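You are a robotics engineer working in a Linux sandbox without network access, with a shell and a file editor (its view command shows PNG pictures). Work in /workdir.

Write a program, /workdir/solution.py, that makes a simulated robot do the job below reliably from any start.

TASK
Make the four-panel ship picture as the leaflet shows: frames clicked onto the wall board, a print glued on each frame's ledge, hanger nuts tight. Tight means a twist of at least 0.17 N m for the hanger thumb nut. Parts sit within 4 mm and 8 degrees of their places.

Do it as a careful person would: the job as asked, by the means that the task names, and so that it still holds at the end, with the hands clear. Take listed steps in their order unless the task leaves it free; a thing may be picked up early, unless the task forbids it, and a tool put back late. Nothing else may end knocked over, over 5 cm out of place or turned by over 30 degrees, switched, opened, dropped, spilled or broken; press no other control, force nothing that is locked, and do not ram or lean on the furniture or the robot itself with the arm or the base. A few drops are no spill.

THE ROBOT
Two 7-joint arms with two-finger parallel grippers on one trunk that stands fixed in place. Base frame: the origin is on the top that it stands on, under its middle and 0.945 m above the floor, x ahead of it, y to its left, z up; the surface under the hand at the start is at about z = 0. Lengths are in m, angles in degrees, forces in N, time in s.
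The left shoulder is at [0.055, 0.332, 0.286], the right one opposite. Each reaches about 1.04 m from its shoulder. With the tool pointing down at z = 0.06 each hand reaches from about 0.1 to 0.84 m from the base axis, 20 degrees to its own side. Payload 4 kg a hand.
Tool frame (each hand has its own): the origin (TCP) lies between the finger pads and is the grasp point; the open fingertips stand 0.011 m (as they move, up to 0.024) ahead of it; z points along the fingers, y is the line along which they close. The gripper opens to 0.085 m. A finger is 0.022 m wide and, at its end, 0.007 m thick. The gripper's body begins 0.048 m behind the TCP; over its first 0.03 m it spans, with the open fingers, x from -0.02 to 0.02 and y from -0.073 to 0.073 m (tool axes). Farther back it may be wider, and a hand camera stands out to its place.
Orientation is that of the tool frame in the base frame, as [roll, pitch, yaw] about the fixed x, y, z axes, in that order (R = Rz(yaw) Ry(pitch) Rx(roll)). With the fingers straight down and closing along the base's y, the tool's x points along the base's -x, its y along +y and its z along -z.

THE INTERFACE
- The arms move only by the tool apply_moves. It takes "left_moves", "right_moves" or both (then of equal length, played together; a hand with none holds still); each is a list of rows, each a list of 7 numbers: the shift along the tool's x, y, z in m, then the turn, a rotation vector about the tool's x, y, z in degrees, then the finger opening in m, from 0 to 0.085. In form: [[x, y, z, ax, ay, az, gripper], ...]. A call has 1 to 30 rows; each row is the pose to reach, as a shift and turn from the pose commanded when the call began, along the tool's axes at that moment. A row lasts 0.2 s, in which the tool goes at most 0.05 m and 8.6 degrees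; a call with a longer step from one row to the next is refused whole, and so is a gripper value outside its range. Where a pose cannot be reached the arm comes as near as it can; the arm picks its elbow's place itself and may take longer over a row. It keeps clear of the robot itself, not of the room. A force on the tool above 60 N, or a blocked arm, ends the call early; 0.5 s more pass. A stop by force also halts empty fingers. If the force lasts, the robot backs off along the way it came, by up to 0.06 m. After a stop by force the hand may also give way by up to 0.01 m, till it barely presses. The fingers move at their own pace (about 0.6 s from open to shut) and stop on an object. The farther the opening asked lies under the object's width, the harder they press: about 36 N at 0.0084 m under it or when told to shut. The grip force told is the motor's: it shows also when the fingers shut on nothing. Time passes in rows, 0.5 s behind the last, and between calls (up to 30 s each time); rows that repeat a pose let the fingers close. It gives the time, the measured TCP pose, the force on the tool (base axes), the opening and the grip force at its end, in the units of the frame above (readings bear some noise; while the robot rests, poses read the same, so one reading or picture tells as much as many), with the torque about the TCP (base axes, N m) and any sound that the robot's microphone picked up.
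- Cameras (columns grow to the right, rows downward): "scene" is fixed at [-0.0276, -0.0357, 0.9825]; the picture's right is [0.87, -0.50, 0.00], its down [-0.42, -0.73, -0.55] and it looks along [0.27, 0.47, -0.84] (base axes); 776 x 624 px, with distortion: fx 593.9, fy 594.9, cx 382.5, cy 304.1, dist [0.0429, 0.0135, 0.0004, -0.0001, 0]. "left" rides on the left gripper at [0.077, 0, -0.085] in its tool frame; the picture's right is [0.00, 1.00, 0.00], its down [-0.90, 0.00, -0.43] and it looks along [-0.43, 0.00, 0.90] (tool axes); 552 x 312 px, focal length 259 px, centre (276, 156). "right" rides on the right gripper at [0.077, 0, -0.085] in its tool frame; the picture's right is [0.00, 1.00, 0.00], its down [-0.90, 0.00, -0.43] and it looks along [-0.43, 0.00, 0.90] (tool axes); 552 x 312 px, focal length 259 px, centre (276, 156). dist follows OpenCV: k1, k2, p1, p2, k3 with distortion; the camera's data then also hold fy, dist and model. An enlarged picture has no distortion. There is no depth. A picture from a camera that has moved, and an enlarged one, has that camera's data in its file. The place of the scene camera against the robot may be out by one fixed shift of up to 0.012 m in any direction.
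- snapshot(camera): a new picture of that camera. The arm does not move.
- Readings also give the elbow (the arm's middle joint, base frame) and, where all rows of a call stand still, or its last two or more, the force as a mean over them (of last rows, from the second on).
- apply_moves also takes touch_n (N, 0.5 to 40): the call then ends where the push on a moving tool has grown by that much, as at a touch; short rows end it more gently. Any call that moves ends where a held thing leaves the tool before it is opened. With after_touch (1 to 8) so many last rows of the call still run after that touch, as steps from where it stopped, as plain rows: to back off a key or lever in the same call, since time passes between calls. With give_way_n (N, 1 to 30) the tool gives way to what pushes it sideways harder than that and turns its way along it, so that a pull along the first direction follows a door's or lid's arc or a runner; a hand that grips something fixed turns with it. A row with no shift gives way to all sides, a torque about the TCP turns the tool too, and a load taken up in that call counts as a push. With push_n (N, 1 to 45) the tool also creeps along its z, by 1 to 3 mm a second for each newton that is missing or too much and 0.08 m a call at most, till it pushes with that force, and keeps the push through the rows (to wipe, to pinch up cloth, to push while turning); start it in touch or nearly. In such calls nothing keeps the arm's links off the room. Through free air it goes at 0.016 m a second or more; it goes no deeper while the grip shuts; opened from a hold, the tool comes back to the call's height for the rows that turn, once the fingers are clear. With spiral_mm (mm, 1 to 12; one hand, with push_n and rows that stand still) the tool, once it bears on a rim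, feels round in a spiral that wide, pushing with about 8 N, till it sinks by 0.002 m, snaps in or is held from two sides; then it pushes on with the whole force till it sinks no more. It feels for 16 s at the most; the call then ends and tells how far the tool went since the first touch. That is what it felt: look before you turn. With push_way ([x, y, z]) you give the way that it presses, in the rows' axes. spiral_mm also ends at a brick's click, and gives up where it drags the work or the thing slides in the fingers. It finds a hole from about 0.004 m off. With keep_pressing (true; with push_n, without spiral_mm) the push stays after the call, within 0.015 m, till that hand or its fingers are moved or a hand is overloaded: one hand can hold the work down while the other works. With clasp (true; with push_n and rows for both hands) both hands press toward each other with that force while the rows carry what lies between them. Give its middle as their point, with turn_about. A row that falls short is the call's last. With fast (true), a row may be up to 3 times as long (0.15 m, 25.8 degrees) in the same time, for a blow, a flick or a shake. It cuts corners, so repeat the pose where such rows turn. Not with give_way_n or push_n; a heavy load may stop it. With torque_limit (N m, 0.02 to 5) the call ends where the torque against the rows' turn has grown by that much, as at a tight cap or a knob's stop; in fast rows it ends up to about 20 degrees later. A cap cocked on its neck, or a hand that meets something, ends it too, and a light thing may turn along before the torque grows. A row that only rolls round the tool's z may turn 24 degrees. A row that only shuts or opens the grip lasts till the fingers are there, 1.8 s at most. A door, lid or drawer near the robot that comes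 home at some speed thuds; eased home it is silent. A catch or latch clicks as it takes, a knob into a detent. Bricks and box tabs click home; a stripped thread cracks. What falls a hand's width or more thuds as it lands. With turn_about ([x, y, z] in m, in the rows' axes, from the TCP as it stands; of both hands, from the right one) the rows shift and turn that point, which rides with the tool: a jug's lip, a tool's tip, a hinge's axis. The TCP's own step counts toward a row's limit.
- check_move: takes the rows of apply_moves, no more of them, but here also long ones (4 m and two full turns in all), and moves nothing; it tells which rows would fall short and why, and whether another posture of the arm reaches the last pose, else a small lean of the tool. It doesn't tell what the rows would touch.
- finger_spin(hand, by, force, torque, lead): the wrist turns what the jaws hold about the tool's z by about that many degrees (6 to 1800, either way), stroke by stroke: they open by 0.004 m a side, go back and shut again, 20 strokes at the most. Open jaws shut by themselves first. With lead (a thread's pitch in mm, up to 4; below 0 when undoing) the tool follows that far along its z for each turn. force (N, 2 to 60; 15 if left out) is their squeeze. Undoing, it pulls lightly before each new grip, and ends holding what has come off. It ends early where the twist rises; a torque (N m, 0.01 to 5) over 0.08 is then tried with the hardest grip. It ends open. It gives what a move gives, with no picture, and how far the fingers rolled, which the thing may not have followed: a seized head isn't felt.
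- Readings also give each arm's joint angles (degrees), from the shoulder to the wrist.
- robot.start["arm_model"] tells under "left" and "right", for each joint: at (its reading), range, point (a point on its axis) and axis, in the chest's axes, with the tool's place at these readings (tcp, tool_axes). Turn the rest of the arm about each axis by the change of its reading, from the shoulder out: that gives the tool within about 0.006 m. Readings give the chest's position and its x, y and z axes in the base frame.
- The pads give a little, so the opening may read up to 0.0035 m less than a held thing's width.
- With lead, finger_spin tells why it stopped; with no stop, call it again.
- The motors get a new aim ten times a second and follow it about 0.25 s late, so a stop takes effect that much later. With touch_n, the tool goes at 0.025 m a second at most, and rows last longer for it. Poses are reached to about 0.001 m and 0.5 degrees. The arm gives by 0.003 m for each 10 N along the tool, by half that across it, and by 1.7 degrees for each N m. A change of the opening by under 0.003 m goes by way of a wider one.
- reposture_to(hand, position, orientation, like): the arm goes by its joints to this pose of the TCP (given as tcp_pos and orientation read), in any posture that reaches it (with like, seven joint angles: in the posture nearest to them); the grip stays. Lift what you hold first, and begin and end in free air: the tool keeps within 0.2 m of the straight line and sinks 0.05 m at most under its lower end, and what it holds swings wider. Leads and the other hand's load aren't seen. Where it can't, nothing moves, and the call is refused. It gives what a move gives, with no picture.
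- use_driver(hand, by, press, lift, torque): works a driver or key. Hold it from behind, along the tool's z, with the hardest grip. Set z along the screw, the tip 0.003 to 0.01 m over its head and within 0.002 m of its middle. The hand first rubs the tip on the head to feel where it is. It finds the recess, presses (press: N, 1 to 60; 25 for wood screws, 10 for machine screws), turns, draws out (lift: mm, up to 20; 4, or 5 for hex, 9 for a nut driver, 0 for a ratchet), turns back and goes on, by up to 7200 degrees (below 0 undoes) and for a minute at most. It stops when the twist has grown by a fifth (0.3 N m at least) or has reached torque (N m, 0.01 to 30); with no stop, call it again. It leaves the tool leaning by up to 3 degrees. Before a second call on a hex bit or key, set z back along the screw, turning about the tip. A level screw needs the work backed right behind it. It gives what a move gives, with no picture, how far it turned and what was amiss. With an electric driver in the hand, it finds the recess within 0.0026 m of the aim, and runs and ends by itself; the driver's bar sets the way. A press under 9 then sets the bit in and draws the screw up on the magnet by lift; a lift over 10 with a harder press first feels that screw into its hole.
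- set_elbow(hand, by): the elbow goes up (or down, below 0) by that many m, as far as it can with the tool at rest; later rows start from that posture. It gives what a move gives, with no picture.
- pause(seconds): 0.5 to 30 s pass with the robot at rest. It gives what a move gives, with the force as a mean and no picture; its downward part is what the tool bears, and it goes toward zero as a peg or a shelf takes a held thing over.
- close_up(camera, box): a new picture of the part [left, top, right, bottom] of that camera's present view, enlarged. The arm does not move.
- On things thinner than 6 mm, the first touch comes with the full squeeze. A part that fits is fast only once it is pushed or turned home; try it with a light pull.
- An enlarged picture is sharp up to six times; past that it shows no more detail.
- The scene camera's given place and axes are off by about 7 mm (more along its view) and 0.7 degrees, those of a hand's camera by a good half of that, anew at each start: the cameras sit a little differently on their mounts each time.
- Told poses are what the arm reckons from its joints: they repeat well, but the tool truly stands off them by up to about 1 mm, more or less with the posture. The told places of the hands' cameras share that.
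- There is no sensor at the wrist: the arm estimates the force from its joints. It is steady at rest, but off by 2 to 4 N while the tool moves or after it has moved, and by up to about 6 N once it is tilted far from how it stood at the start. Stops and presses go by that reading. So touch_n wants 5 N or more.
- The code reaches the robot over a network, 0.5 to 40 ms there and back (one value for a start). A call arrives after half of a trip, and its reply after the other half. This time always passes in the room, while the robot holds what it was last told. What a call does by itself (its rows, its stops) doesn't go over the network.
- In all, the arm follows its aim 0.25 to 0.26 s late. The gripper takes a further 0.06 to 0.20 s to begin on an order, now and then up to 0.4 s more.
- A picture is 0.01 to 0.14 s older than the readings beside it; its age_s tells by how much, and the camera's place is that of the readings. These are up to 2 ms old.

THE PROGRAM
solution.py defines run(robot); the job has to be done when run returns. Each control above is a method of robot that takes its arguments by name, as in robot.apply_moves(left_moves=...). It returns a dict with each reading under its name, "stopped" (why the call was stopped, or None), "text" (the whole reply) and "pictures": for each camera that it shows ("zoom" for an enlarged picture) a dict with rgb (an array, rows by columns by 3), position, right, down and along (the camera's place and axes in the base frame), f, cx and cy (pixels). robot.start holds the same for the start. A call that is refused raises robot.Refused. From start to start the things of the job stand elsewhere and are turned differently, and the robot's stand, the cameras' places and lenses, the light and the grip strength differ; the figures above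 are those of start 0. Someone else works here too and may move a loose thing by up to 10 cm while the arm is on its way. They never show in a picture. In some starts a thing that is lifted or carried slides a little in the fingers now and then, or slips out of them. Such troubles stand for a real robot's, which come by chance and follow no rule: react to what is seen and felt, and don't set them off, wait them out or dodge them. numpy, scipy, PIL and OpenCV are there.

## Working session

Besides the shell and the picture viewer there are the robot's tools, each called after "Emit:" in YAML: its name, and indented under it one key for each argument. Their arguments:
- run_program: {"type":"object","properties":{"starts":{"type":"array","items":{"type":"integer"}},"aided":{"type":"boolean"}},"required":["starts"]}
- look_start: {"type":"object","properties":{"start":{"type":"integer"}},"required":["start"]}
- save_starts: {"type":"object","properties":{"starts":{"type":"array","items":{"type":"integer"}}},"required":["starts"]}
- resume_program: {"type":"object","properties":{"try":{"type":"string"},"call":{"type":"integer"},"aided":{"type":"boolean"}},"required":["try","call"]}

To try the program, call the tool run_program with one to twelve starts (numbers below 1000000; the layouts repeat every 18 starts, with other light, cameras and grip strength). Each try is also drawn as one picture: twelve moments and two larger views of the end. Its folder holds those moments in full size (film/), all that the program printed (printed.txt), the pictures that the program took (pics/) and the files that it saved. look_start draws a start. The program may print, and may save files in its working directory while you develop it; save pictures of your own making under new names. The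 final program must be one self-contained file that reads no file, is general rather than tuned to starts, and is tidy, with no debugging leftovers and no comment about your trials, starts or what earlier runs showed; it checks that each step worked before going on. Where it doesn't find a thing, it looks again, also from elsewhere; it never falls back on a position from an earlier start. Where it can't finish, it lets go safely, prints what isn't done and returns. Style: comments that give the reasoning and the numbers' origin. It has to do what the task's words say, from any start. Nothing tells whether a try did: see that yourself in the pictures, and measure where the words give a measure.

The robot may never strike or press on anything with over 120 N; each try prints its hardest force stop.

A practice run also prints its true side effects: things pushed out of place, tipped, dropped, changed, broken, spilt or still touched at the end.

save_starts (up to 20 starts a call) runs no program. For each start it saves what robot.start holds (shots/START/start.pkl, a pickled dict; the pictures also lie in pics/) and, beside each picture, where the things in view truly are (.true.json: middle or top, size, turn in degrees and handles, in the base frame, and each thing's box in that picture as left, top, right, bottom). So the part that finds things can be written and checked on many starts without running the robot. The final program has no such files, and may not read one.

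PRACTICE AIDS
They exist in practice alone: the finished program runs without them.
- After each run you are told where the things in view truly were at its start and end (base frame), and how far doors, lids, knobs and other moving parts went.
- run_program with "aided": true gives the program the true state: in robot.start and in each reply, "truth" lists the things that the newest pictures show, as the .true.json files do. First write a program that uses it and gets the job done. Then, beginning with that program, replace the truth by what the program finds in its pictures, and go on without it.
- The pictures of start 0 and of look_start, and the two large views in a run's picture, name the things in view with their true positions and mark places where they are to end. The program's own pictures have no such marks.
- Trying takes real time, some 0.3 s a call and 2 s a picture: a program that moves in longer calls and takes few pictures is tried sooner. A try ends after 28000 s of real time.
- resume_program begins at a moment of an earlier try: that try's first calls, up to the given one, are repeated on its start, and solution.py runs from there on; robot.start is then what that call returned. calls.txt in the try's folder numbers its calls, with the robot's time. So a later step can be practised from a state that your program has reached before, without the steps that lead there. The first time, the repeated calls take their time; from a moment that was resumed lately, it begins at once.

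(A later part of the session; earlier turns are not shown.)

```bash
cd /workdir; cat src/60_move.py; cat src/50_scout.py
```

```text
# ---------------------------------------------------------------- taking things and putting them down

# width is the thing's, wide the opening before, shut the one asked for: the pads press with 4 N for each
# mm of the difference. poses are the tool's choices in the thing's frame. Only a final grip can mount it.
Grip = namedtuple("Grip", "width wide shut poses costs final")
Plan = namedtuple("Plan", "cost arm grip pose joints", defaults=(np.inf, None, None, None, None))
TILT_COST = 0.02  # for each degree squared; a plain move across the bench costs about 10
REGRIP_COST = 25


def pinch(kind, widths, tips, bearings, spots, most_tilt, final=True, cost=0):
    """Grips from above, with the fingertips that high over the thing's underside.

    Close to the arm's foot and far from it the hand has to tilt about the line that it closes along.
    Then the lower corners of its 22 mm wide fingertips take that height, and move toward the spot.
    """
    poses, costs = [], []
    for bearing, spot, tilt in itertools.product(bearings, spots, range(-most_tilt, most_tilt + 1, 12)):
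        lean = np.sin(np.radians(tilt))
        poses.append(shift(0, spot, tips - kind.size[2] / 2) @ turn("z", bearing)
                     @ shift(-0.016 * lean, 0, 0.011 * abs(lean)) @ turn("y", tilt) @ shift(z=tip_ahead(widths[0])) @ DOWN)
        costs.append(cost + TILT_COST * tilt ** 2 + 200 * abs(spot) * final)
    return Grip(*widths, np.array(poses), np.array(costs), final)


def round_about(widths, ways, short, cost):
    """Grips on a round thing that has fallen over, from all round its axis, stopping that far short of it.

    A way is the hand's angle to that axis, and its roll.
    """
    poses = np.concatenate([SPINS @ turn("y", angle) @ flat(0, 0, short, roll) @ DOWN for angle, roll in ways])
    return Grip(*widths, poses, np.full(len(poses), cost), False)


ACROSS, ALONG = (90, 270), (0, 180)
SIDE = shift(z=-0.0025) @ turn("y", 60) @ DOWN  # the bottle's body, with the wrist well over the bench
SPINS = turn("z", range(0, 360, 15))
GRIPS = {
    # Frames take the hardest grip, which clicks them home; a far one is first drawn near by an end wall.
    FRAME: [pinch(FRAME, (0.073, 0.082, 0.0), 0.011, ACROSS, (0, 0.02, -0.02), 36),
            pinch(FRAME, (0.014, 0.04, 0.0), 0.004, ALONG, (0.067, -0.067), 24, False)],
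    # Prints and hangers are thin: the fingertips go nearly to their undersides, or past them on the print rest.
    PRINT: [pinch(PRINT, (0.058, 0.07, 0.054), -0.007, ACROSS, (0, 0.025, -0.025), 24),
            pinch(PRINT, (0.058, 0.07, 0.054), 0.0004, ACROSS, (0, 0.025, -0.025), 36, cost=15)],
    HANGER: [pinch(HANGER, (0.022, 0.036, 0.0), 0.0004, ACROSS, (0, 0.01, -0.01), 48),
             pinch(HANGER, (0.052, 0.066, 0.046), 0.0004, ALONG, (0,), 48, False)],
    NUT: [pinch(NUT, (0.024, 0.038, 0.0), 0.003, range(15, 360, 30), (0,), 48),
          round_about((0.024, 0.038, 0.0), itertools.product((50, 70, 90, 110, 130), (0, 180)), 0.018, 50)],  # on edge
    # Where the bottle lies, the fingers cannot reach as far round it, and the camera may have to face its foot.
    BOTTLE: [Grip(0.038, 0.07, 0.0325, SPINS @ SIDE, np.zeros(len(SPINS)), True),
             round_about((0.038, 0.06, 0.0325), ((60, 0), (45, 0), (75, 0), (75, 180)), 0.01, 15)],
    PRINT_BACK: [pinch(PRINT, (0.058, 0.07, 0.054), 0.0004, ACROSS, (0.045, -0.045), 48)],
}


class Mover:
    """Takes things up, carries them and puts them down, with whichever arm does it best."""

    def __init__(self, robot):
        self.room = Room()
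        self.arms = [Arm(robot, side, self.room) for side in ("left", "right")]
        self.scout = Scout(self.room)
        self.fitted = {}  # the parts that are on the board, and their poses in its frame
        self.origins = {}  # for each kind, where a thing of it was first taken up

    def choose(self, kind, near, name=None):
        """The loose thing of that kind and name that lies nearest to a pose."""
        def loose(things, name=None):
            return [t for t in things if t.kind.name == kind.name and t not in self.fitted and name in (None, t.name)]

        lost = loose(self.scout.lost, name)
        for thing in loose(self.room.things):
            if thing.doubtful:
                self.scout.seek(thing)
        for thing in lost + [Thing(kind, shift(*near[:2, 3], kind.size[2] / 2))]:
            if not loose(self.room.things, name):
                self.scout.seek(thing)
        if not loose(self.room.things, name):
            for thing in loose(self.room.things):  # it may go by a wrong name: all are looked at afresh
                thing.doubtful, thing.marks, thing.motifs = True, [], Counter()
            raise Trouble("the %s is not to be found" % (name or kind.name))
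        return min(loose(self.room.things, name), key=lambda t: gap(t.pose, near))

    def landings(self, arm, thing, grip, pose, targets):
        """Costs, and joints over each target, for a thing that is held with the tool at that pose in its frame."""
        tools = np.asarray(targets) @ pose
        skip = self.room.under(thing, targets[0]) + list(self.fitted) + [arm.other]
        return arm.postures(np.stack([LIFT @ tools, tools, tools @ BACK], 1), grip.wide, skip=skip)

    def plan(self, thing, pose, targets, final=True, arms=None):
        """The cheapest way to take the thing from that pose to one of the targets."""
        options, best = [], Plan()
        for arm, grip in itertools.product(arms or self.arms, GRIPS[thing.kind]):
            if grip.final or not final:
                tools, under = pose @ grip.poses, self.room.under(thing, pose)
                costs, joints = arm.postures(np.stack([tools @ BACK, tools, LIFT @ tools], 1), grip.wide,
                                             skip=under + [arm.other])
                costs += grip.costs + arm.other.cost_of_parking
                tips = fingertips(tools, grip.wide, grip.width)
                room = [tips[..., 2]] + [to_box(tips, t.pose, t.size) for t in under if t is not thing]
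                costs[np.min(room, (0, 2)) < -0.0015] = np.inf
                options += [Plan(cost, arm, grip, *rest) for cost, *rest in zip(costs, grip.poses, joints)]
        for option in sorted(options, key=lambda option: option.cost):
            if option.cost >= best.cost:
                break
            cost = option.cost + self.landings(option.arm, thing, option.grip, option.pose, targets)[0].min()
            best = option._replace(cost=cost) if cost < best.cost else best
        return best

    def spots(self, thing, *near):
        """Free places on the bench, each with the poses that the thing can have there; nearest first.

        They lie among the job's things, since nothing is known of the bench beyond them.
        """
        others = [t for t in self.room.things if t is not thing]
        hull = cv2.convexHull(np.float32([pose[:2, 3] for pose in self.scout.extent]))
        corners = np.c_[thing.kind.loops[0][0], np.zeros(len(thing.kind.loops[0][0]))]
        outline = np.vstack([corners + part * (np.roll(corners, 1, 0) - corners) for part in np.arange(0, 1, 0.2)])
        turns = turn("z", range(0, max(thing.kind.period, 30), 30))
        places = [shift(x, self.scout.middle + y, thing.size[2] / 2)
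                  for x in np.arange(0, 0.6, 0.02) for y in np.arange(-0.6, 0.6, 0.02)]
        spots = []
        for place in sorted(places, key=lambda place: sum(gap(place, pose) for pose in near)):
            # A hand points straight down from 0.24 to 0.73 from its arm's foot.
            reach = min(gap(place, shift(*arm.chain.foot)) for arm in self.arms)
            if (0.26 < reach < 0.68 and cv2.pointPolygonTest(hull, tuple(place[:2, 3]), False) > 0
                    and all(gap(place, spot[0]) > 0.08 for spot in spots) and len(spots) < 10):
                points = np.array([carry(place @ each, np.vstack([outline, outline / 2])) for each in turns])
                free = np.min([to_box(points, t.pose, t.size) for t in others] + [self.room.distance(points, [thing])], (0, 2))
                if free.max() > 0.025:
                    spots.append(place @ turns[free > 0.02])
        return spots

    def reach_for(self, thing, plan):
        """Brings the open fingers round the thing as planned, after two looks on the way down."""
        arm, matches = plan.arm, []
        if not np.isfinite(plan.cost):
            raise OutOfReach("the %s is out of reach" % thing.name)
        thing.doubtful = True
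        arm.other.park()
        arm.grip(plan.grip.wide)
        arm.travel(plan.joints)
        for back, reach in ((BACK, 0.01), (shift(z=-0.03), 0.002))[:1 if thing.kind is BOTTLE else 2]:
            arm.line(thing.pose @ plan.pose @ back)
            view = arm.picture(thing.kind, thing.pose)
            found, pose, share, _ = view.locate(thing, thing.pose, reach, RESTING, self.room.over(thing, thing.pose))
            if share < SURE or gap(pose, thing.pose) > 0.015:
                raise Trouble("the %s is not where it was" % thing.name)
            matches += found
            thing.pose = Scout.settle(thing, matches, adjust(matches, pose, LOOSE))
            thing.learn(view)
        if arm.creep(thing.pose @ plan.pose) > 0.002:
            raise Trouble("the fingers met something by the %s" % thing.name)

    def pick(self, thing, plan):
        arm, grip = plan.arm, plan.grip
        self.reach_for(thing, plan)
        arm.grip(grip.shut)
        if not arm.holds(grip):
            raise Trouble("the %s is not between the fingers" % thing.name)
        self.room.things.remove(thing)
        self.origins.setdefault(thing.kind, thing.pose)
        arm.held, arm.hold, thing.pose = thing, grip, inverse(arm.pose) @ thing.pose
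        thing.pose[1, 3] = inverse(plan.pose)[1, 3]  # the fingers centre it
        arm.lift()
        return arm

    def carry_to(self, arm, targets):
        """Takes the held thing over the handiest of the targets; gives the number of that one."""
        costs, joints = self.landings(arm, arm.held, arm.hold, inverse(arm.held.pose), targets)
        if not np.isfinite(costs.min()):
            raise Trouble("the %s cannot be brought to its place in this grip" % arm.held.name)
        arm.travel(joints[costs.argmin()])
        return costs.argmin()

    def release(self, arm, opening):
        thing, arm.held = arm.held, None
        thing.pose = arm.pose @ thing.pose
        self.room.things.append(thing)
        arm.grip(opening)

    def set_down(self, arm, targets):
        """Puts the held thing down at the handiest of the targets; gives the number of that one."""
        thing, chosen = arm.held, self.carry_to(arm, targets)
        arm.creep(shift(z=-0.02) @ targets[chosen] @ inverse(thing.pose))
        self.release(arm, arm.hold.wide)
        thing.pose, thing.doubtful = targets[chosen], False
        arm.back_off()
        return chosen

    def put_aside(self, arm):
        spots = self.spots(arm.held, arm.pose, shift(*arm.chain.foot))
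        if not spots:
            raise Trouble("there is no room for the %s" % arm.held.name)
        self.set_down(arm, np.concatenate(spots))

    def fetch(self, thing, targets):
        """Gets the thing into a hand that can bring it to a target, by way of a free spot if that is handier."""
        plan = self.plan(thing, thing.pose, targets)
        for spot in self.spots(thing, thing.pose, targets[0]) if plan.cost > 2 * REGRIP_COST else ():
            onward = np.array([self.plan(thing, pose, targets).cost for pose in spot])
            spot = spot[onward < min(onward.min() + 10, REGRIP_COST * 2)]
            first = self.plan(thing, thing.pose, spot, False) if len(spot) else Plan()
            if first.cost + onward.min() < plan.cost:
                self.set_down(self.pick(thing, first), spot)
                plan = self.plan(thing, thing.pose, targets)
                break
        return self.pick(thing, plan)


# ---------------------------------------------------------------- finding things

SIGHT = shift(0.077, 0, -0.085) @ turn("y", -15.5)  # a line of sight that passes well over the fingertips
SUPPORTS = np.array([0, 0.01, 0.014, 0.018, 0.036])  # bench, hanger rest, board, print rest, frames on the board
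SURE = 0.55  # share of its edges by which a thing counts as seen; wrong fits stay under a half
CLEAR = 0.7  # the same for the board, whose long edges also fit when it is shifted
# A thing that has fallen may lean on another, and a nut may stand on edge. A fit makes up for 8 degrees or so.
TILTS = {FRAME: (10, 22), PRINT: (10, 22), HANGER: (18, 36), NUT: (20, 40, 65, 90),
         PRINT_BACK: (10, 22), BOTTLE: (15, 30)}
CAP = 0.031  # from the bottle's middle to that of its cap
PRINTS = ["rock print", "bow print", "stern print", "wave print"]  # the leaflet's row, studs on top


class Scout:
    """Keeps the room's picture of the bench true, by the hand cameras."""

    def __init__(self, room):
        self.room = room
        self.middle = 0.0  # of the job, along the bench
        self.sheet = []  # the leaflet, once it is seen: it hides things and shows pictures of others
        self.extent = []  # where the job's things were first seen
        self.lost = []  # things that were looked for in vain
        self.tints = {arm: [] for arm in room.arms}

    def look(self, point, distance, arms=None, bearings=None, lean=0, shun=()):
        """Takes a camera to see the point from about that far, but not from the places to shun.

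        Gives its arm and bearing.
        """
        bearings = range(0, 360, 30) if bearings is None else bearings
        choices = list(itertools.product((distance, 0.7 * distance + 0.11), bearings, range(-30, 31, 15)))
        sights = np.array([shift(*point) @ turn("z", b) @ turn("y", t) @ shift(z=d) for d, b, t in choices])
        line = point + np.linspace(0.3, 1, 8)[:, None, None] * (sights[:, :3, 3] - point)
        tall = [t for t in self.room.things if gap(t.pose, shift(*point)) < 0.02]
        hidden = (self.room.distance(line, tall) < 0.005).any(0) & (self.room.leaflet is not None)
        extra = [5 * (d != distance) + 0.4 * abs(t - lean) for d, _, t in choices] + 30 * hidden
        for place in shun:
            extra += 25 * (np.cos(np.radians(22)) * norm(sights[:, :3, 3] - point) * norm(place - point)
                           < (sights[:, :3, 3] - point) @ (place - point)) * (norm(place - point) < 1.5 * distance)
        options = []
        for arm in arms or [arm for arm in self.room.arms if arm.held is None]:
            cost, joints = arm.postures((sights @ DOWN @ inverse(SIGHT))[:, None], arm.opening, skip=[arm.other])
            cost += extra + arm.other.cost_of_parking
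            options.append((cost.min(), arm, joints[cost.argmin()], choices[cost.argmin()][1]))
        cost, arm, joints, bearing = min(options, key=lambda option: option[0])
        if not np.isfinite(cost):
            raise Trouble("no camera gets a view of (%.2f, %.2f)" % (point[0], point[1]))
        arm.other.park()
        arm.travel(joints)
        return arm, bearing

    def overview(self, x, y, arms=None, bearings=(90, 270)):
        """A wide view in a list, or none if the place is out of reach. Its long side runs across the bench."""
        try:
            arm, _ = self.look(np.array([x, y, 0]), 0.5, arms, bearings)
        except Trouble:
            return []
        view = arm.picture()
        self.tints[arm].append(view.bench_colour())
        arm.tint = np.median(self.tints[arm], 0)
        return [view]

    def sweep(self, x, offsets):
        return [view for offset in offsets for view in self.overview(x, self.middle + offset)]

    def find(self, kind, views, masks, count):
        """The things of a kind that the views show most clearly, none of them in or behind the masks."""
        seen, found = [], []
        for view in views:
            for contrast, pose in view.candidates(kind, masks + self.sheet)[:count + 2]:
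                _, pose, share, _ = view.locate(Thing(kind, pose), pose, 0.004, SLIDING)
                if contrast * share > 0.3:
                    seen.append((contrast * share, view, pose))
        for _, view, pose in sorted(seen, key=lambda s: -s[0]):
            same = [t for t in found if to_box(pose[:3, 3], t.pose, 1.6 * t.size) <= 0]
            if not same:
                found.append(Thing(kind, pose))
                found[-1].identify(view)
            elif gap(same[0].pose, pose) < 0.01:
                same[0].identify(view)
        return found[:count]

    def find_leaflet(self, views, board):
        """The leaflet stands behind the board. Its foot gives the distance, its sides the rest."""
        strips = [(contrast, pose) for view in views for contrast, pose in view.candidates(LEAFLET_FOOT, [board])
                  if 0.05 < pose[0, 3] - board.pose[0, 3] < 0.3 and abs(pose[1, 3] - board.pose[1, 3]) < 0.15
                  and abs(wrap(yaw_of(pose), 180)) < 15]
        if not strips:
            return
        pose = max(strips, key=lambda strip: strip[0])[1]
        foot = flat(*pose[:3, 3] * [1, 1, 0], wrap(yaw_of(pose), 180))
        foot = foot @ shift(-0.015, carry(inverse(foot), board.pose[:3, 3])[1])
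        # Few views show both sides, so all are added up: in 3 mm steps along the sheet, how much of an edge runs up it.
        along, up = np.meshgrid(np.arange(-110, 111) * 0.003, np.linspace(-0.14, 0.14, 29))
        points = carry(foot @ LEAN, np.dstack([up, along, 0 * up]))
        shown = np.array([view.shows(points) for view in views])
        bright = np.log([view.colours(points)[2] for view in views])
        # The sheet is whiter than what shows beside it.
        rise = (np.tanh(np.gradient(bright, axis=2) / 0.05) * shown).sum((0, 1)) / (shown.sum((0, 1)) + 10)
        rise = ndimage.gaussian_filter1d(rise, 1)
        foot = foot @ shift(0, along[0, 70 + (rise[:-140] - rise[140:]).argmax()])
        self.room.leaflet, self.sheet = foot, [Thing(LEAFLET, foot @ LEAN)]

    def take_stock(self, views):
        """Lists all things anew, the large ones first: the smaller are not looked for in these."""
        things = self.find(BOARD, views, [], 1)
        if not things:
            raise Trouble("the wall board is not to be seen")
        self.find_leaflet(views, things[0])
        for kind, count in ((PRINT, 4), (FRAME, 4), (BOTTLE, 1), (HANGER, 2), (NUT, 2)):
            things += self.find(kind, views, things, count)
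        things += [Thing(PRINT_REST, t.pose @ shift(z=-0.0165)) for t in things if t.kind is PRINT]
        things += self.find(HANGER_REST, views, [t for t in things if t.kind is not HANGER], 1)
        self.room.things = things

    def calibrate(self, arm):
        """Finds how the camera truly sits, from views of the large things from near and far, all round."""
        large = [t for t in self.room.things if t.kind in (BOARD, PRINT, FRAME)]
        target = min(large, key=lambda t: norm(t.pose[:3, 3] - arm.chain.foot) - 0.25 * (t.kind is BOARD))
        views, used = self.overview(*target.pose[:2, 3], [arm], None), []
        for distance, lean in ((0.3, -15), (0.2, 0), (0.26, 15), (0.2, -15)):
            fresh = [b for b in range(0, 360, 30) if all(abs(wrap(b - u)) > 50 for u in used)]
            try:
                used.append(self.look(target.pose[:3, 3], distance, [arm], fresh, lean)[1])
                views.append(arm.picture())
            except Trouble:
                continue
        self.fit_mount(arm, views, large)
        return views[:1]

    @staticmethod
    def fit_mount(arm, views, large):
        """Unknown are the mount, off by some 5 mm and half a degree, and the things, which lie level."""
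        for reach in (0.016, 0.006, 0.003):
            groups = []
            for thing in large:
                enough = 150 if thing.kind is not PRINT else 70  # points: half of its edges
                shown = [v for v in views if len(v.edges(thing.kind, thing.pose, ())[0]) > enough]
                fits = [v.match(thing.kind, thing.pose, reach) for v in shown]
                matches = [fit.matches[0] for fit in fits if fit.share > 0.65 and gap(fit.pose, thing.pose) < 1.5 * reach]
                if len(matches) > 2:
                    groups.append((thing, matches))
            if not groups:
                raise Trouble("the %s camera could not be calibrated" % arm.side)
            spread = np.array([[0.005] * 3 + [0.28] * 3] + [[0.01, 0.01, 0.0007, 0.1, 0.1, 5]] * len(groups))

            def errors(steps):
                mount, *moves = (nudge(step) for step in steps.reshape(-1, 6) * spread)
                return np.concatenate([steps] + [match.errors(thing.pose @ move, mount)
                                                 for (thing, matches), move in zip(groups, moves) for match in matches])

            steps = least_squares(errors, np.zeros(spread.size), loss="soft_l1", ftol=1e-4).x.reshape(-1, 6) * spread
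            arm.mount = nudge(steps[0])
            for (thing, _), step in zip(groups, steps[1:]):
                thing.pose = thing.pose @ nudge(step * (SLIDING > 0))

    def survey(self, scene):
        """Looks the bench over. The scene camera is aimed at the job, which tells where to begin."""
        self.middle = (scene["position"] - scene["along"] * scene["position"][2] / scene["along"][2])[1]
        views = []
        for offset in (0, -0.3, 0.3):
            views += self.overview(0.27, self.middle + offset)
            boards = self.find(BOARD, views, [], 1)
            if boards:
                self.middle = boards[0].pose[1, 3]
                break
        # The arms go no lower till the bottle is known: it alone stands high enough to be knocked.
        for x, offsets in ((0.27, (0.22, 0.44, -0.22, -0.44)), (0.38, (-0.33, 0, 0.33)), (0.16, (0.33, 0, -0.33))):
            views += self.sweep(x, offsets)
            self.take_stock(views)
            if any(thing.kind is BOTTLE for thing in self.room.things):
                break
        for arm in sorted(self.room.arms, key=lambda arm: -np.abs(arm.joints - arm.home).max()):
            views += self.calibrate(arm)
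        self.take_stock(views)
        self.extent = [thing.pose for thing in self.room.things]

    @staticmethod
    def settle(thing, matches, pose):
        """A thing that seems nearly level and at the height of a support lies on it; sight is less exact.

        It is good to 3 mm in height, but glare can double that: the support that the thing had is preferred.
        """
        off = np.abs(SUPPORTS - max(pose[2, 3] - thing.size[2] / 2, 0)) - 0.003 * (np.abs(SUPPORTS - thing.foot) < 0.001)
        if off.min() < 0.003 and tilt_of(pose) < (3.5 if thing.kind.radius > 0.05 else 6 if len(matches) > 1 else 9):
            return adjust(matches, flat(*pose[:2, 3], SUPPORTS[off.argmin()] + thing.size[2] / 2, yaw_of(pose)), SLIDING)
        return pose

    def close_view(self, thing, shun):
        arm, _ = self.look(thing.pose[:3, 3], max(0.2, 1.9 * thing.kind.radius), shun=shun)
        return arm.picture(thing.kind, thing.pose)

    def fit(self, thing, view, pose, reach, freedom):
        """A Fit in one view; it is worth the less if other things hide more than half of the edges there."""
        fit = view.locate(thing, pose, reach, freedom, self.room.over(thing, pose))
        shown = sum(len(match.points) for match in fit.matches)
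        part = min(2 * shown / max(len(view.edges(thing.kind, fit.pose, ())[0]), 1), 1)
        return fit._replace(share=fit.share * part, merit=fit.merit * part)

    @staticmethod
    def stances(thing, view, tilts, supports):
        """Poses that the thing may have where the view shows it, tilted any way, its lowest corner on a support."""
        middle, kind = thing.pose[:3, 3], thing.kind
        lies = shift(*-middle) @ (thing.pose if kind is BOTTLE else level(thing.pose))
        for tilt, support, half_turn in itertools.product(tilts, supports, (0, 180) if kind is HANGER else (0,)):
            for bearing in range(0, 360, 45) if tilt else (0,):
                pose = turn("z", bearing) @ turn("x", tilt) @ turn("z", half_turn - bearing) @ lies
                rise = support - carry(pose, kind.points)[:, 2].min() - middle[2]
                yield shift(*middle + (view.eye - middle) * rise / (view.eye - middle)[2]) @ pose

    def cross_check(self, thing, views, pose):
        """The Fit in two views at once, where a wrong height or tilt cannot hold."""
        for reach, freedom in ((0.008, LOOSE), (0.002, LOOSE), (0.001, RESTING / 5)):
            fits = [self.fit(thing, view, pose, reach, freedom) for view in views]
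            matches = [match for fit in fits for match in fit.matches]
            pose = adjust(matches, pose, LOOSE)
        return Fit(matches, pose, min(fit.share for fit in fits), sum(fit.merit for fit in fits))

    def inspect(self, thing):
        """Whether a close look finds the thing near its last place, however it lies; takes its pose if so.

        Unless it clearly lies level at the height that it had, it takes a second look from aside.
        """
        try:
            view = self.close_view(thing, thing.eyes[-2:] if thing.doubtful else ())
            thing.eyes.append(view.eye)
            level_on = [thing.foot] if thing.traceable else [thing.foot, *SUPPORTS[np.abs(SUPPORTS - thing.foot) > 0.003]]
            fits = [self.fit(thing, view, pose, 0.01, RESTING) for pose in self.stances(thing, view, [0], level_on)]
            fit = best_of(fits)
            if fit.share > 0.35 and not thing.traceable and (fit.share < CLEAR or abs(fit.pose - thing.pose)[2, 3] > 0.002):
                if fit.share < 0.85 and thing.kind in TILTS:
                    leaning = self.stances(Thing(thing.kind, fit.pose), view, TILTS[thing.kind], (0.004, 0.022))
                    fits += [self.fit(thing, view, pose, 0.008, LOOSE) for pose in leaning]
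                views = [view, self.close_view(Thing(thing.kind, fit.pose), [view.eye])]
                fits.sort(key=lambda fit: -fit.merit)
                fit = best_of(self.cross_check(thing, views, fit.pose) for fit in fits[:5] if fit.matches)
        except Trouble:
            return False
        if fit.share < SURE or not -0.005 < fit.pose[2, 3] - thing.kind.rise(fit.pose) < 0.06:
            return False
        thing.pose, thing.doubtful = self.settle(thing, fit.matches, fit.pose), False
        thing.identify(view, 3)
        thing.learn(view)
        return True

    @staticmethod
    def bottle_at(view, pose):
        """Fit of the bottle whose cap shows where it would at that pose: it may stand, or lie any way round."""
        sight = carry(pose, [0, 0, CAP]) - view.eye
        cap = view.eye + sight * (0.035 - view.eye[2]) / sight[2]  # between lying on the bench and on the frames
        lying = shift(*cap) @ turn("z", range(0, 360, 10)) @ turn("y", 90) @ shift(z=-CAP)
        return best_of(view.locate(Thing(BOTTLE, each), each, 0.01) for each in [pose, *lying])

    def hints(self, view, thing, others):
        """(kind, pose) wherever the view may show the thing.

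        It may have come to lie on other things, so only those that look like it are left out.
        """
        kind = PRINT if thing.kind is PRINT_BACK else thing.kind
        colour = printed if kind is BOTTLE else kind.colour
        poses = [pose for _, pose in view.candidates(kind, [t for t in others if t.kind.colour is colour] + self.sheet)]
        if kind is BOTTLE:
            poses = [fit.pose for fit in (self.bottle_at(view, pose) for pose in poses[:3]) if fit.share > 0.4]
        hints = [(kind, pose) for pose in poses[:3]]
        # A print's back is as brown as the board and the rests; it is told where a good part of it juts out.
        for _, pose in view.candidates(PRINT_BACK, self.sheet) if kind is PRINT else ():
            outline = carry(pose, PRINT.points)
            out = np.min([to_box(outline, t.pose, t.size * [1, 1, 10]) for t in others if t.kind.colour is wooden], 0)
            if gap(pose, thing.pose) < 0.25 and (out > 0.015).mean() > 0.25:
                hints.append((PRINT_BACK, pose))
        return hints

    def seek(self, thing):
        """Makes sure of a thing's place; one that is not there is looked for nearby, then all over.

        Tells whether it was found. If not, it keeps its last pose and counts as lost.
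        """
        self.lost = [t for t in self.lost if t is not thing]
        others = [t for t in self.room.things if t is not thing]
        self.room.things, last, tried = others + [thing], (thing.kind, thing.pose), []
        if self.inspect(thing):
            return True
        places = [(*thing.pose[:2, 3], bearings) for bearings in (None, (0, 180))]
        places += sorted(((x, self.middle + y, (90, 270)) for x in (0.36, 0.17) for y in np.linspace(-0.55, 0.55, 6)),
                         key=lambda place: gap(shift(*place[:2]), thing.pose))
        for x, y, bearings in places:
            for view in self.overview(x, y, None, bearings):
                for kind, pose in self.hints(view, thing, others):
                    if sum(gap(pose, each) < 0.015 for each in tried) < 2:
                        tried.append(pose)
                        thing.kind, thing.pose = kind, pose
                        if self.inspect(thing):
                            return True
                        thing.kind, thing.pose = last
        self.room.things = others
        self.lost.append(thing)
        return False
```

```bash
cd /workdir; cat src/30_arm.py src/40_vision.py
```

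```text
# ---------------------------------------------------------------- moving an arm

OPEN = 0.085
BACK = shift(z=-0.08)  # the tool comes to a thing, and leaves it, along its own axis
LIFT = shift(z=0.06)  # what it holds goes straight up and down
GENTLE = 0.0015  # a row's length where a touch is meant: the stop comes 0.25 s late, and each mm adds 3 N
WORK_MARGIN = 0.009  # free distance asked of a working pose
WAY_MARGIN = 0.025  # and of the way there
CAMERA = shift(0.077, 0, -0.0844) @ turn("y", -25.5) @ turn("z", 90)  # in the tool frame
JOINT_WEIGHTS = np.array([1, 1, 1, 1, 0.6, 0.8, 0.4])  # what a degree of each joint costs


class Arm:
    def __init__(self, robot, side, room):
        self.robot, self.side, self.room = robot, side, room
        self.chain = Chain(robot.start, side)
        outward = np.sign(self.chain.foot[1])
        self.home = np.array([70 * outward, -5, 0, 100, 0, 85, 70 * outward]) * self.chain.signs
        self.mount = np.eye(4)  # where the camera truly sits, from where it is told to
        self.tint = None  # the bench's colour in that camera
        self.held = None  # the thing between the fingers; its pose is then given in the tool frame
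        self.hold = None  # the Grip that it is held in
        self.bias = np.zeros(3)  # from the TCP as it is read to where the camera's told place has it
        self.read(robot.start)
        self.aim = self.pose  # the pose last commanded: rows count from it
        self.order = OPEN  # the opening last commanded
        room.arms.append(self)

    def read(self, reply):
        rotation = Rotation.from_euler("xyz", reply[self.side + "_orientation"], degrees=True)
        self.pose = pose_of(reply[self.side + "_tcp_pos"] + self.bias, rotation.as_matrix())
        self.joints = np.array(reply[self.side + "_joint angles"], float)
        self.opening = reply[self.side + "_gripper_width"]
        self.squeeze = reply[self.side + "_grip_force"]
        self.text = reply["text"]
        return reply

    @property
    def other(self):
        return next(arm for arm in self.room.arms if arm is not self)

    @property
    def load(self):
        return NO_LOAD if self.held is None else box_balls(self.held.pose, self.held.size)

    @property
    def cost_of_parking(self):
        return 0.03 * np.abs(self.joints - self.home) @ JOINT_WEIGHTS

    def capsules(self, joints):
        places, tool = (a[0] for a in self.chain.forward(joints))
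        return ((places[0] * [1, 1, 0], places[1], 0.055), (places[1], places[3], 0.07),
                (places[3], places[5], 0.07), (places[5], tool[:3, 3], 0.11))

    def postures(self, poses, opening=OPEN, load=NO_LOAD, skip=()):
        """Rates m sequences of k tool poses (m, k, 4, 4) that are to be gone through in line.

        Gives each one's cost (inf if it cannot be done) and the best joints for its first pose.
        """
        poses = np.asarray(poses)
        elbows, flips = np.repeat(Chain.ELBOWS, 2), np.tile([1.0, -1.0], len(Chain.ELBOWS))
        joints = self.chain.solve(poses[:, None], elbows[:, None], flips[:, None])
        slack = self.chain.slack(joints).min(-1)
        good = slack > 4
        good &= (np.abs(np.diff(np.nan_to_num(joints), axis=2)) < 70).all((2, 3))
        free = np.zeros(good.shape)
        if good.any():
            free[good] = self.room.clearance(self, joints[good].reshape(-1, 7), hand_balls(opening, load),
                                             True, skip).reshape(good.sum(), -1).min(1)
        way = np.abs(np.nan_to_num(joints[:, :, 0]) - self.joints) @ JOINT_WEIGHTS
        cost = (0.03 * way + 0.08 * np.abs(elbows) + 0.6 * np.maximum(15 - slack, 0)
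                + 500 * np.maximum(WAY_MARGIN - free, 0))
        cost[~good | (free < WORK_MARGIN)] = np.inf
        best, each = cost.argmin(1), np.arange(len(poses))
        return cost[each, best], joints[each, best, 0]

    def route(self, goal):
        """Postures between which straight moves of the joints lead to the goal in free air."""
        balls = hand_balls(self.opening, self.load)
        start = self.joints
        ends = np.minimum(self.room.clearance(self, [start, goal], balls) - 0.003, WAY_MARGIN)

        def free(froms, tos):
            # Near either end the way may be as tight as that end is.
            part = np.linspace(0, 1, 26)[:, None]
            joints = (froms[:, None] + part * (tos - froms)[:, None]).reshape(-1, 7)
            eased = [e + 0.001 * np.maximum(np.abs(joints - q).max(1) - 8, 0)
                     for e, q in zip(ends, (start, goal))]
            need = np.minimum(np.minimum(*eased), WAY_MARGIN)
            return (self.room.clearance(self, joints, balls) >= need).reshape(len(froms), -1).all(1)

        def length(*vias):
            """In degrees. A load is kept low, where a fall does no harm: 0.1 m of height count as 60."""
            way = norm(np.diff([start, *vias, goal], axis=0) * JOINT_WEIGHTS).sum()
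            return way if self.held is None else way + 600 * max(heights[via.tobytes()] for via in vias)

        if free(start[None], goal[None])[0]:
            return [goal]
        random = np.random.default_rng(0)
        for spread in (12, 25, 45, 70):
            vias = start + random.random((150, 1)) * (goal - start) + random.normal(0, spread, (150, 7))
            vias = np.clip(vias, self.chain.limits[:, 0] + 8, self.chain.limits[:, 1] - 8)
            vias = vias[(self.room.clearance(self, vias, balls) > WAY_MARGIN) & (vias[:, 3] > 20)]
            if not len(vias):
                continue
            heights = {via.tobytes(): z for via, z in zip(vias, self.chain.forward(vias)[1][:, 2, 3])}
            out = free(np.tile(start, (len(vias), 1)), vias)
            home = free(vias, np.tile(goal, (len(vias), 1)))
            if (out & home).any():
                return [min(vias[out & home], key=length), goal]
            pairs = sorted(itertools.product(vias[out], vias[home]), key=lambda pair: length(*pair))[:200]
            if pairs:
                joined = free(*np.swapaxes(pairs, 0, 1))
                if joined.any():
                    return [*pairs[joined.argmax()], goal]
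        raise Trouble("no free way for the %s arm" % self.side)

    def hop(self, goal):
        """One straight move of the joints, halved while it is more than reposture_to takes."""
        part = np.linspace(0, 1, 13)[:, None]
        tool = self.chain.forward(self.joints + part * (goal - self.joints))[1]
        path = tool[:, :3, 3]
        bulge = norm(path - path[0] - part * (path[-1] - path[0])).max()
        sag = min(path[0, 2], path[-1, 2]) - path[:, 2].min()
        size = np.abs((goal - self.joints) * JOINT_WEIGHTS).max()
        if bulge < 0.12 and sag < 0.03 and size < 75:
            try:
                angles = Rotation.from_matrix(tool[-1, :3, :3]).as_euler("xyz", degrees=True)
                reply = self.read(self.robot.reposture_to(
                    hand=self.side, position=(path[-1] - self.bias).tolist(),
                    orientation=angles.tolist(), like=goal.tolist()))
            except self.robot.Refused as refusal:
                if size < 15:
                    raise Trouble("a move of the %s arm was refused: %s" % (self.side, refusal))
            else:
                self.aim = self.pose if reply["stopped"] else tool[-1]
                if reply["stopped"]:
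                    raise Trouble("the %s arm was stopped: %s" % (self.side, reply["stopped"]))
                return
        self.hop((self.joints + goal) / 2)
        self.hop(goal)

    def travel(self, goal):
        """Goes to a posture; fingers and load first come straight up from between the things."""
        balls = hand_balls(self.opening, self.load)
        lowest = (carry(self.pose, balls[:, :3])[:, 2] - balls[:, 3]).min()
        if lowest < Room.CLUTTER:
            self.line(shift(z=Room.CLUTTER + 0.02 - lowest) @ self.aim)
        if np.abs(goal - self.joints).max() > 0.3:
            for joints in self.route(goal):
                self.hop(joints)

    def rows(self, rows, **options):
        """Plays rows; gives why they were stopped, if they were."""
        reply = self.read(self.robot.apply_moves(**{self.side + "_moves": rows}, **options))
        self.order = rows[-1][6]
        if reply["stopped"] or "push_n" in options or "out of reach" in self.text:
            self.aim = self.pose
        else:
            last = Rotation.from_rotvec(rows[-1][3:6], degrees=True).as_matrix()
            self.aim = self.aim @ pose_of(rows[-1][:3], last)
        return reply["stopped"]

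    def line(self, pose=None, opening=None, step=0.03, rest=0, **options):
        """Takes the tool straight to a pose. With options a stop is told, otherwise it is trouble."""
        pose = self.aim if pose is None else pose
        opening = self.order if opening is None else opening
        while True:
            move = inverse(self.aim) @ pose
            whole = np.r_[move[:3, 3], rotvec_of(move)]
            count = int(max(norm(whole[:3]) / step, norm(whole[3:]) / 8) + 1)
            rows = [[*(whole * min((i + 1) / count, 1)).tolist(), float(opening)]
                    for i in range(count + rest)]
            stopped = self.rows(rows[:30], **options)
            if stopped and not options:
                raise Trouble("the %s arm was stopped: %s" % (self.side, stopped))
            if stopped or len(rows) <= 30 or "out of reach" in self.text:
                return stopped

    def through(self, poses, **options):
        """Plays up to 30 poses, a row each."""
        moves = inverse(self.aim) @ poses
        return self.rows([[*move[:3, 3].tolist(), *rotvec_of(move).tolist(), self.order] for move in moves], **options)

    def creep(self, pose, force=6, step=0.004):
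        """Goes slowly toward a pose; gives by how much it fell short, because it touched something."""
        stopped = self.line(pose, step=step, touch_n=force)
        if stopped and "as was asked" not in stopped:
            raise Trouble("the %s arm was stopped: %s" % (self.side, stopped))
        return norm((self.pose - pose)[:3, 3]) if stopped else 0.0

    def true_up(self, pose):
        """Friction leaves the tool up to 1 mm and half a degree off its aim; aims past the pose by that."""
        for _ in range(2):
            miss = inverse(self.pose) @ pose
            if gap(self.pose, pose) > 0.0005 or norm(rotvec_of(miss)) > 0.4:
                self.line(self.aim @ miss)

    def grip(self, opening):
        self.line(opening=opening)

    def holds(self, grip):
        """Whether the fingers have stopped on something as wide as the grip expects. The pads give 3.5 mm."""
        return max(grip.shut + 0.001, grip.width - 0.004) < self.opening < grip.width + 0.003

    def lift(self):
        self.line(LIFT @ self.aim)

    def press(self, force, pose=None, **options):
        """Bears straight down with a force, on the spot or along the way to a pose."""
        self.line(pose, step=0.001, push_n=force, push_way=(-self.pose[2, :3]).tolist(), **options)

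    def back_off(self):
        self.line(self.aim @ BACK)

    def park(self):
        """Folds the arm up on its own side, where it hides nothing and hinders nobody."""
        if np.abs(self.joints - self.home).max() > 10:
            self.travel(self.home)

    def picture(self, kind=None, pose=None):
        """A view through the hand camera; enlarged, if a thing is given, to that and 10 mm round it."""
        whole = self.robot.start["pictures"][self.side]
        size = frame = np.array(whole["rgb"].shape[1::-1])
        if kind is not None:
            corners = np.array(list(itertools.product((-1, 1), repeat=3))) * (kind.size / 2 + [0.01, 0.01, 0])
            seen = carry(inverse(self.pose @ CAMERA @ self.mount) @ pose, corners)
            pixels = np.clip(frame / 2 + whole["f"] * seen[:, :2] / np.maximum(seen[:, 2:], 0.01), 0, frame)
            size = np.clip((np.ptp(pixels, axis=0) / frame).max(), 1 / 6, 1) * frame
        if size[0] > 0.9 * frame[0]:
            view = View(self.robot.snapshot(camera=self.side)["pictures"][self.side], self)
        else:
            corner = np.clip((pixels.min(0) + pixels.max(0) - size) / 2, 0, frame - size)
            box = np.rint([*corner, *(corner + size)]).astype(int).tolist()
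            view = View(self.robot.close_up(camera=self.side, box=box)["pictures"]["zoom"], self)
        self.bias += 0.25 * (view.tool - self.pose)[:3, 3]
        self.pose = view.tool
        return view


# ---------------------------------------------------------------- reading pictures

def nudge(step):
    """Pose of a shift and a rotation vector, six numbers."""
    return pose_of(step[:3], cv2.Rodrigues(np.radians(step[3:]))[0])


def level_axes(pose):
    """A thing's own axes as rows, the most upright one last."""
    return np.roll(np.eye(3), np.abs(pose[2, :3]).argmax() + 1, 1)


# How far a fit may be expected to change a pose: shifts along and turns about those axes.
SLIDING = np.array([0.01, 0.01, 0, 0, 0, 10])
RESTING = np.array([0.01, 0.01, 0.001, 2, 2, 10])  # the camera's own error is allowed for
LOOSE = np.array([0.01, 0.01, 0.01, 10, 10, 10])


def finger_boxes(tool, opening):
    """Boxes (pose, size) round the pads and their links, with 3 mm to spare."""
    half, tip = opening / 2, tip_ahead(opening)
    return [(tool @ shift(0, side * y, z), size) for side in (1, -1) for y, z, size in (
        (half + 0.005, tip - 0.025, (0.028, 0.015, 0.056)), (half + 0.022, tip - 0.065, (0.04, 0.055, 0.06)))]


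class Match:
    """Points on a thing's edges, and the lines in one picture that they were found on."""

    def __init__(self, view, points, weights, pixels, across, scale):
        self.view, self.points, self.weights, self.pixels, self.across = view, points, weights, pixels, across
        self.scale = scale  # pixels a metre

    def misses(self, pose, mount=None):
        return ((self.view.pixels(carry(pose, self.points), mount) - self.pixels) * self.across).sum(1)

    def errors(self, pose, mount=None):
        """Weighted misses, less what is let off.

        The arm's own error shifts a whole picture by some 0.3 mm, and by as much a thing seems to swell or
        shrink, as the light picks out the one or the other edge of its chamfers.
        """
        errors = self.misses(pose, mount) * self.weights
        slopes = np.c_[self.across, np.ones(len(errors))] * self.weights[:, None] * 0.0003 * self.scale
        slip = np.linalg.solve(slopes.T @ slopes + np.eye(3), slopes.T @ errors)
        return np.r_[errors - slopes @ slip, slip]


# share is that of the thing's edges that were found at the pose; merit also weighs how strong they are.
Fit = namedtuple("Fit", "matches pose share merit", defaults=([], None, 0.0, 0.0))


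def best_of(fits):
    return max(fits, key=lambda fit: fit.merit, default=Fit())


def adjust(matches, pose, freedom):
    """The pose near the given one that fits the matches best."""
< truncated lines 300-312 >
...([picture[k] for k in ("right", "down", "along")]))
        self.told = pose_of(picture["position"], axes.as_matrix())
        self.focal, self.centre = picture["f"], np.array([picture["cx"], picture["cy"]]) - 0.5
        self.arm, self.tool = arm, self.told @ inverse(CAMERA)
        self.fingers = finger_boxes(self.tool, arm.opening)
        self.load = [] if arm.held is None else [(self.tool @ arm.held.pose, arm.held.size + 0.006)]

    @property
    def eye(self):
        return (self.told @ self.arm.mount)[:3, 3]

    def pixels(self, points, mount=None):
        seen = carry(inverse(self.told @ (self.arm.mount if mount is None else mount)), points)
        return self.centre + self.focal * seen[..., :2] / np.maximum(seen[..., 2:], 1e-3)

    def sample(self, image, pixels):
        pixels = pixels.astype(np.float32)
        return cv2.remap(image, pixels[..., 0], pixels[..., 1], cv2.INTER_LINEAR, borderMode=cv2.BORDER_REPLICATE)

    def shows(self, points, things=()):
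        """Whether points are in the picture, and hidden neither by the hand nor by the things."""
        pixels = self.pixels(points)
        shown = ((pixels > 2) & (pixels < np.array(self.rgb.shape[1::-1]) - 3)).all(-1)
        for pose, size in self.fingers + self.load + [(t.pose, t.size - 0.001) for t in things]:
            eye = carry(inverse(pose), self.eye)
            way = carry(inverse(pose), points) - eye + 1e-9
            a, b = ((side * np.array(size) / 2 - eye) / way for side in (-1, 1))
            shown &= np.maximum(np.minimum(a, b).max(-1), 0) > np.minimum(np.maximum(a, b).min(-1), 1)
        return shown

    def colours(self, points):
        """Red - green, green - blue and brightness at points, all against the bench's colour."""
        rgb = (self.sample(self.rgb, self.pixels(points)) + 4) / self.arm.tint
        bright = rgb.mean(-1)
        return (rgb[..., 0] - rgb[..., 1]) / bright, (rgb[..., 1] - rgb[..., 2]) / bright, bright

    def plan(self, z, step, things=()):
        """A level grid of points over the bench, and which of them show something else than the things."""
        x, y = np.meshgrid(np.arange(-0.08, 0.66, step), self.eye[1] + np.arange(-0.4, 0.4, step))
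        points = np.dstack([x, y, np.full(x.shape, z)])
        return points, self.shows(self.eye + (points - self.eye) * self.eye[2] / (self.eye[2] - z), things)

    def bench_colour(self):
        """The commonest hue at the bench's height is the bench's own."""
        points, shown = self.plan(0, 0.008)
        rgb = self.sample(self.rgb, self.pixels(points))[shown] + 4
        hue = np.diff(np.log(rgb))
        count = (norm(hue[:, None] - hue[None, ::11]) < 0.03).sum(0)
        return np.median(rgb[norm(hue - hue[::11][count.argmax()]) < 0.04], 0)

    def candidates(self, kind, things):
        """(contrast, pose) wherever a patch of the kind's shape and colour stands out, best first."""
        step = np.clip(kind.radius / 20, 0.0016, 0.005)
        points, shown = self.plan(kind.rests_at + kind.loops[0][1], step, things)
        rating = kind.colour(*self.colours(points))
        rating = np.where(shown, rating, np.median(rating[shown])).astype(np.float32)
        half = int((kind.radius + 0.012) / step) + 1
        rating = cv2.copyMakeBorder(rating, *[half] * 4, cv2.BORDER_CONSTANT, value=float(np.median(rating)))
        yaws = np.arange(0, kind.period, np.clip(np.degrees(1.2 * step / kind.radius), 1.5, 15))
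        contrast = []
        for yaw in yaws:
            patch, around = np.zeros((2, 2 * half + 1, 2 * half + 1), np.uint8)
            for i, (corners, _, _) in sorted(enumerate(kind.loops), key=lambda l: -np.ptp(l[1][0])):
                outline = np.int32((corners @ turn("z", yaw)[:2, :2].T / step + half) * 16)
                cv2.fillPoly(patch, [outline], int(i == 0), shift=4)
            around = cv2.dilate(patch, np.ones((3, 3)), iterations=int(0.008 / step) + 1) - patch
            contrast.append(cv2.matchTemplate(rating, np.float32(patch / patch.sum() - around / around.sum()), cv2.TM_CCORR))
        best = np.max(contrast, 0)
        peaks = np.argwhere((best == ndimage.maximum_filter(best, int(kind.size[:2].min() / step))) & (best > 0.3))
        return sorted(((best[i, j], flat(*points[i, j, :2], kind.rests_at + kind.size[2] / 2,
                                         yaws[np.argmax([c[i, j] for c in contrast])]))
                       for i, j in peaks), key=lambda c: -c[0])

    def edges(self, kind, pose, things):
        """Points, directions and worth of the thing's edges that show, in its own frame."""
        edges = kind.edges(carry(inverse(pose), self.eye), self.focal)
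        shown = self.shows(carry(pose, edges[0]), things)
        return [each[shown] for each in edges]

    def profiles(self, kind, pose, reach, things):
        """Samples across the thing's visible edges, as far as reach to each side.

        Gives the edge points as a Match, the offsets in pixels and the contrast at each of them.
        """
        points, tangents, worth = self.edges(kind, pose, things)
        if len(points) < 12:
            raise Trouble("the %s is not in sight" % kind.name)
        pixels = self.pixels(carry(pose, points))
        along = self.pixels(carry(pose, points + 1e-4 * tangents)) - pixels
        across = along[:, ::-1] * [1, -1] / norm(along)[:, None]
        scale = self.focal / np.median(norm(carry(pose, points) - self.eye))
        step = max(reach * scale / 15, 0.25)
        blur = max(min(step, kind.blur * scale), 0.8)
        fine = int(np.ceil(step / blur))  # samples a step; the strongest around a step stands for it
        offsets = np.arange(-15 * fine, 15 * fine + 1) * step / fine
        colours = self.sample(cv2.GaussianBlur(self.rgb, (0, 0), blur),
                              pixels[:, None] + offsets[:, None] * across[:, None])
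        colours = ndimage.gaussian_filter1d(colours, 0.5 / step, axis=1, mode="nearest") if step < 1 else colours
        contrast = norm(np.gradient(colours, step / fine / blur, axis=1)) / (colours.mean((1, 2))[:, None] + 40)
        contrast = ndimage.maximum_filter1d(contrast, int(1.5 * fine) | 1, axis=1)
        return Match(self, points, worth, pixels, across, scale), offsets[::fine], contrast[:, ::fine]

    def search(self, kind, pose, reach, freedom, things, plane, rivals):
        """Tries all shifts and turns within reach, which does not get caught on single wrong edges.

        It runs along the first two rows of plane, in the thing's frame, and about the third; or else in the
        level and in depth. Gives the best pose, and up to so many rivals: a frame's rim and ledge also fit
        fairly well on one another.
        """
        sight, deep = carry(inverse(pose), self.eye), plane is None and freedom[:3].min() > RESTING[2]
        axes = level_axes(pose) if plane is None else plane
        steps = np.c_[np.vstack([axes[:2], 0 * UP, 3 * sight / norm(sight)]),
                      np.outer([0, 0, np.degrees(1 / kind.radius), 0], axes[2])] * (freedom > 0) * reach / 9
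        grid = np.array(list(itertools.product(range(-9, 10), range(-9, 10), range(-5, 6),
                                               range(-3, 4) if deep else [0])), np.float32)
        match, offsets, contrast = self.profiles(kind, pose, 1.5 * reach, things)
        few = np.arange(0, len(contrast), len(contrast) // 150 + 1)
        slopes = np.float32([match.misses(pose @ nudge(s))[few] for s in steps] / (offsets[1] - offsets[0]))
        index = np.clip(np.rint(grid @ slopes).astype(np.int32) + 15, 0, 30)
        score = np.tanh(contrast / 0.08)[few, index] @ np.sqrt(match.weights[few]) * (1 - 0.002 * norm(grid))
        poses, enough = [], 0.88 * score.max()
        while len(poses) < rivals + 1 and score.max() >= enough:
            best = grid[score.argmax()]
            poses.append(pose @ nudge(best @ steps))
            score[norm((grid - best)[:, :2] @ steps[:2, :3]) < max(0.003, reach / 3)] = -1
        if reach / 3 < max(0.001, 1.5 / match.scale):
            return poses
        return [self.search(kind, pose, reach / 3, freedom, things, plane, 0)[0] for pose in poses]

    def refine(self, kind, pose, freedom, things):
        """Each point goes to the clearest edge close by, and outliers count less and less."""
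        for reach in (0.004, 0.002, 0.001, 0.0005):
            match, offsets, contrast = self.profiles(kind, pose, reach, things)
            left, middle, right = contrast[:, :-2], contrast[:, 1:-1], contrast[:, 2:]
            clear = np.tanh(middle / 0.07) * (middle > left) * (middle >= right)
            near = 1 / (1 + (4 * offsets[1:-1] / offsets[-1]) ** 2)
            at = np.arange(len(clear)), (clear * near).argmax(1)
            bend = np.minimum(left - 2 * middle + right, -1e-9)[at]
            found = offsets[1:-1][at[1]] + (offsets[1] - offsets[0]) * np.clip((left - right)[at] / bend / 2, -1, 1)
            match.pixels = match.pixels + found[:, None] * match.across
            # Neighbouring points err together: a picture counts as 30 of them, each good to half a pixel.
            worth = match.weights
            match.weights = worth * clear[at] * near[at[1]] * 2 * np.sqrt(30 / max(worth.sum(), 60))
            pose = adjust([match], pose, freedom)
        good = (np.abs(match.misses(pose)) < offsets[-1] / 3) & (clear[at] > 0) & (middle[at] > kind.faintest)
        # Short edges tell as much as long ones: a point counts the less, the more others run the same way.
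        worth = worth / ((match.across @ match.across.T) ** 2 @ worth + 0.05 * worth.sum())
        return Fit([match], pose, *np.average([good, good * np.tanh(middle[at] / 0.15)], 1, worth))

    def match(self, kind, pose, reach, freedom=LOOSE, things=(), plane=None):
        """The Fit of a thing's edges, within reach of where the pose has them."""
        freedom = (freedom.reshape(2, 3) @ level_axes(pose)).ravel()
        freedom[5] *= kind is not BOTTLE  # its turn does not show
        guesses = self.search(kind, pose, reach, freedom, things, plane, 2 * (kind.blur < 0.001))
        return best_of(self.refine(kind, guess, freedom, things) for guess in guesses)

    @cached_property
    def features(self):
        """Pixels that can be told again in other pictures, and their looks."""
        grey = cv2.cvtColor(np.uint8(255 * (self.rgb / 255) ** 0.6), cv2.COLOR_RGB2GRAY)  # the prints are dark
        keys, looks = cv2.SIFT_create(contrastThreshold=0.015, enable_precise_upscale=True).detectAndCompute(grey, None)
        return np.reshape([key.pt for key in keys], (-1, 2)), looks if keys else np.zeros((0, 128), np.float32)

    def marks(self, pose):
        """The features on the print that lies there, as points in its own frame, and their looks."""
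        pixels, looks = self.features
        camera = inverse(pose) @ self.told @ self.arm.mount
        rays = np.c_[pixels - self.centre, np.full(len(pixels), self.focal)] @ camera[:3, :3].T
        points = camera[:3, 3] + rays * (PRINT.size[2] / 2 - camera[2, 3]) / rays[:, 2:]
        on_it = (np.abs(points[:, :2]) < PRINT.size[:2] / 2 - 0.003).all(1) & self.shows(carry(pose, points))
        return points[on_it], looks[on_it]

    def trace(self, marks):
        """Finds a print by the marks of its picture, however it lies. Gives the match and the pose."""
        pixels, looks = self.features
        pairs = [(points[best.queryIdx], pixels[best.trainIdx])
                 for points, known in marks if len(points) and len(pixels) > 1
                 for best, second in cv2.BFMatcher().knnMatch(known, looks, 2) if best.distance < 0.8 * second.distance]
        if len(pairs) < 10:
            raise Trouble("the print's picture does not show")
        points, pixels = (np.array(each) for each in zip(*pairs))
        mapping, agree = cv2.findHomography(points[:, :2], pixels, cv2.RANSAC, 2.5, maxIters=10000)
        agree = [] if mapping is None else agree.ravel() > 0
        points, pixels = points[agree], pixels[agree]
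        if len(np.unique(np.rint(pixels / 4), axis=0)) < 8:
            raise Trouble("too little of the print's picture shows")
        _, axis, place = cv2.solvePnP(points, (pixels - self.centre) / self.focal, np.eye(3), None, flags=cv2.SOLVEPNP_SQPNP)
        pose = self.told @ self.arm.mount @ pose_of(place.ravel(), cv2.Rodrigues(axis)[0])
        # A point is as good as two edges that cross; like these, all of them count as 30.
        match = Match(self, points.repeat(2, 0), np.full(2 * len(points), np.sqrt(30 / max(len(points), 30))),
                      pixels.repeat(2, 0), np.tile(np.eye(2), (len(points), 1)), self.focal / norm(place.ravel()))
        if np.abs(match.misses(pose)).mean() > 1.5:
            raise Trouble("the print's marks do not agree")
        return match, pose

    def locate(self, thing, pose, reach, freedom=LOOSE, things=(), plane=None):
        """Like match, but a print whose picture is known is found by that, and what is out of sight fits nothing."""
        try:
            if not thing.traceable:
                return self.match(thing.kind, pose, reach, freedom, things, plane)
            marks, pose = self.trace(thing.marks)
            matches = [marks] + self.match(thing.kind, pose, 0.001, LOOSE / 10, things).matches
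            return Fit(matches, adjust(matches, pose, LOOSE), 1.0, 1.0)
        except Trouble:
            return Fit(pose=pose)

    def motif(self, pose):
        """Which print lies there, and its pose with y to the sky, which is smoother and darker than the sea."""
        x, y = np.meshgrid(np.linspace(-0.025, 0.025, 13), np.linspace(-0.06, 0.06, 30))
        red, yellow, bright = self.colours(carry(pose, np.dstack([x, y, np.full(x.shape, 0.0025)])))
        red, blue = red * bright, -yellow * bright  # glare adds white, which leaves these as they are
        surf = np.abs(np.diff(bright, 2, axis=0)) * bright[1:-1]
        if surf[:10].mean() < surf[-10:].mean():
            pose, blue = pose @ turn("z", 180), blue[::-1]
        # The ship covers 34 % of the stern print and 12 % of the bow print. The middle of the wave print
        # is as blue as its sky, that of the rock print a third as blue.
        sky = np.median(blue[19:])
        ship, grey = (red > 0.3 * sky).mean(), np.median(blue[10:17]) < 0.7 * sky
        return ("stern" if ship > 0.22 else "bow" if ship > 0.05 else "rock" if grey else "wave") + " print", pose

    def dabs(self, pose):
        """How many white dabs show on the long ledges of the frame that lies there."""
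        x, y = np.meshgrid((-0.0265, 0.0265), np.arange(-0.066, 0.066, 0.001))
        points = carry(pose, np.dstack([x, y, np.full(x.shape, 0.008)]))
        bright = self.colours(points)[2]
        white = (bright - ndimage.grey_opening(bright, (16, 1)) > 0.25) & self.shows(points)
        return ndimage.label(ndimage.binary_opening(white, np.ones((4, 1))), [[0, 1, 0]] * 3)[1]
```

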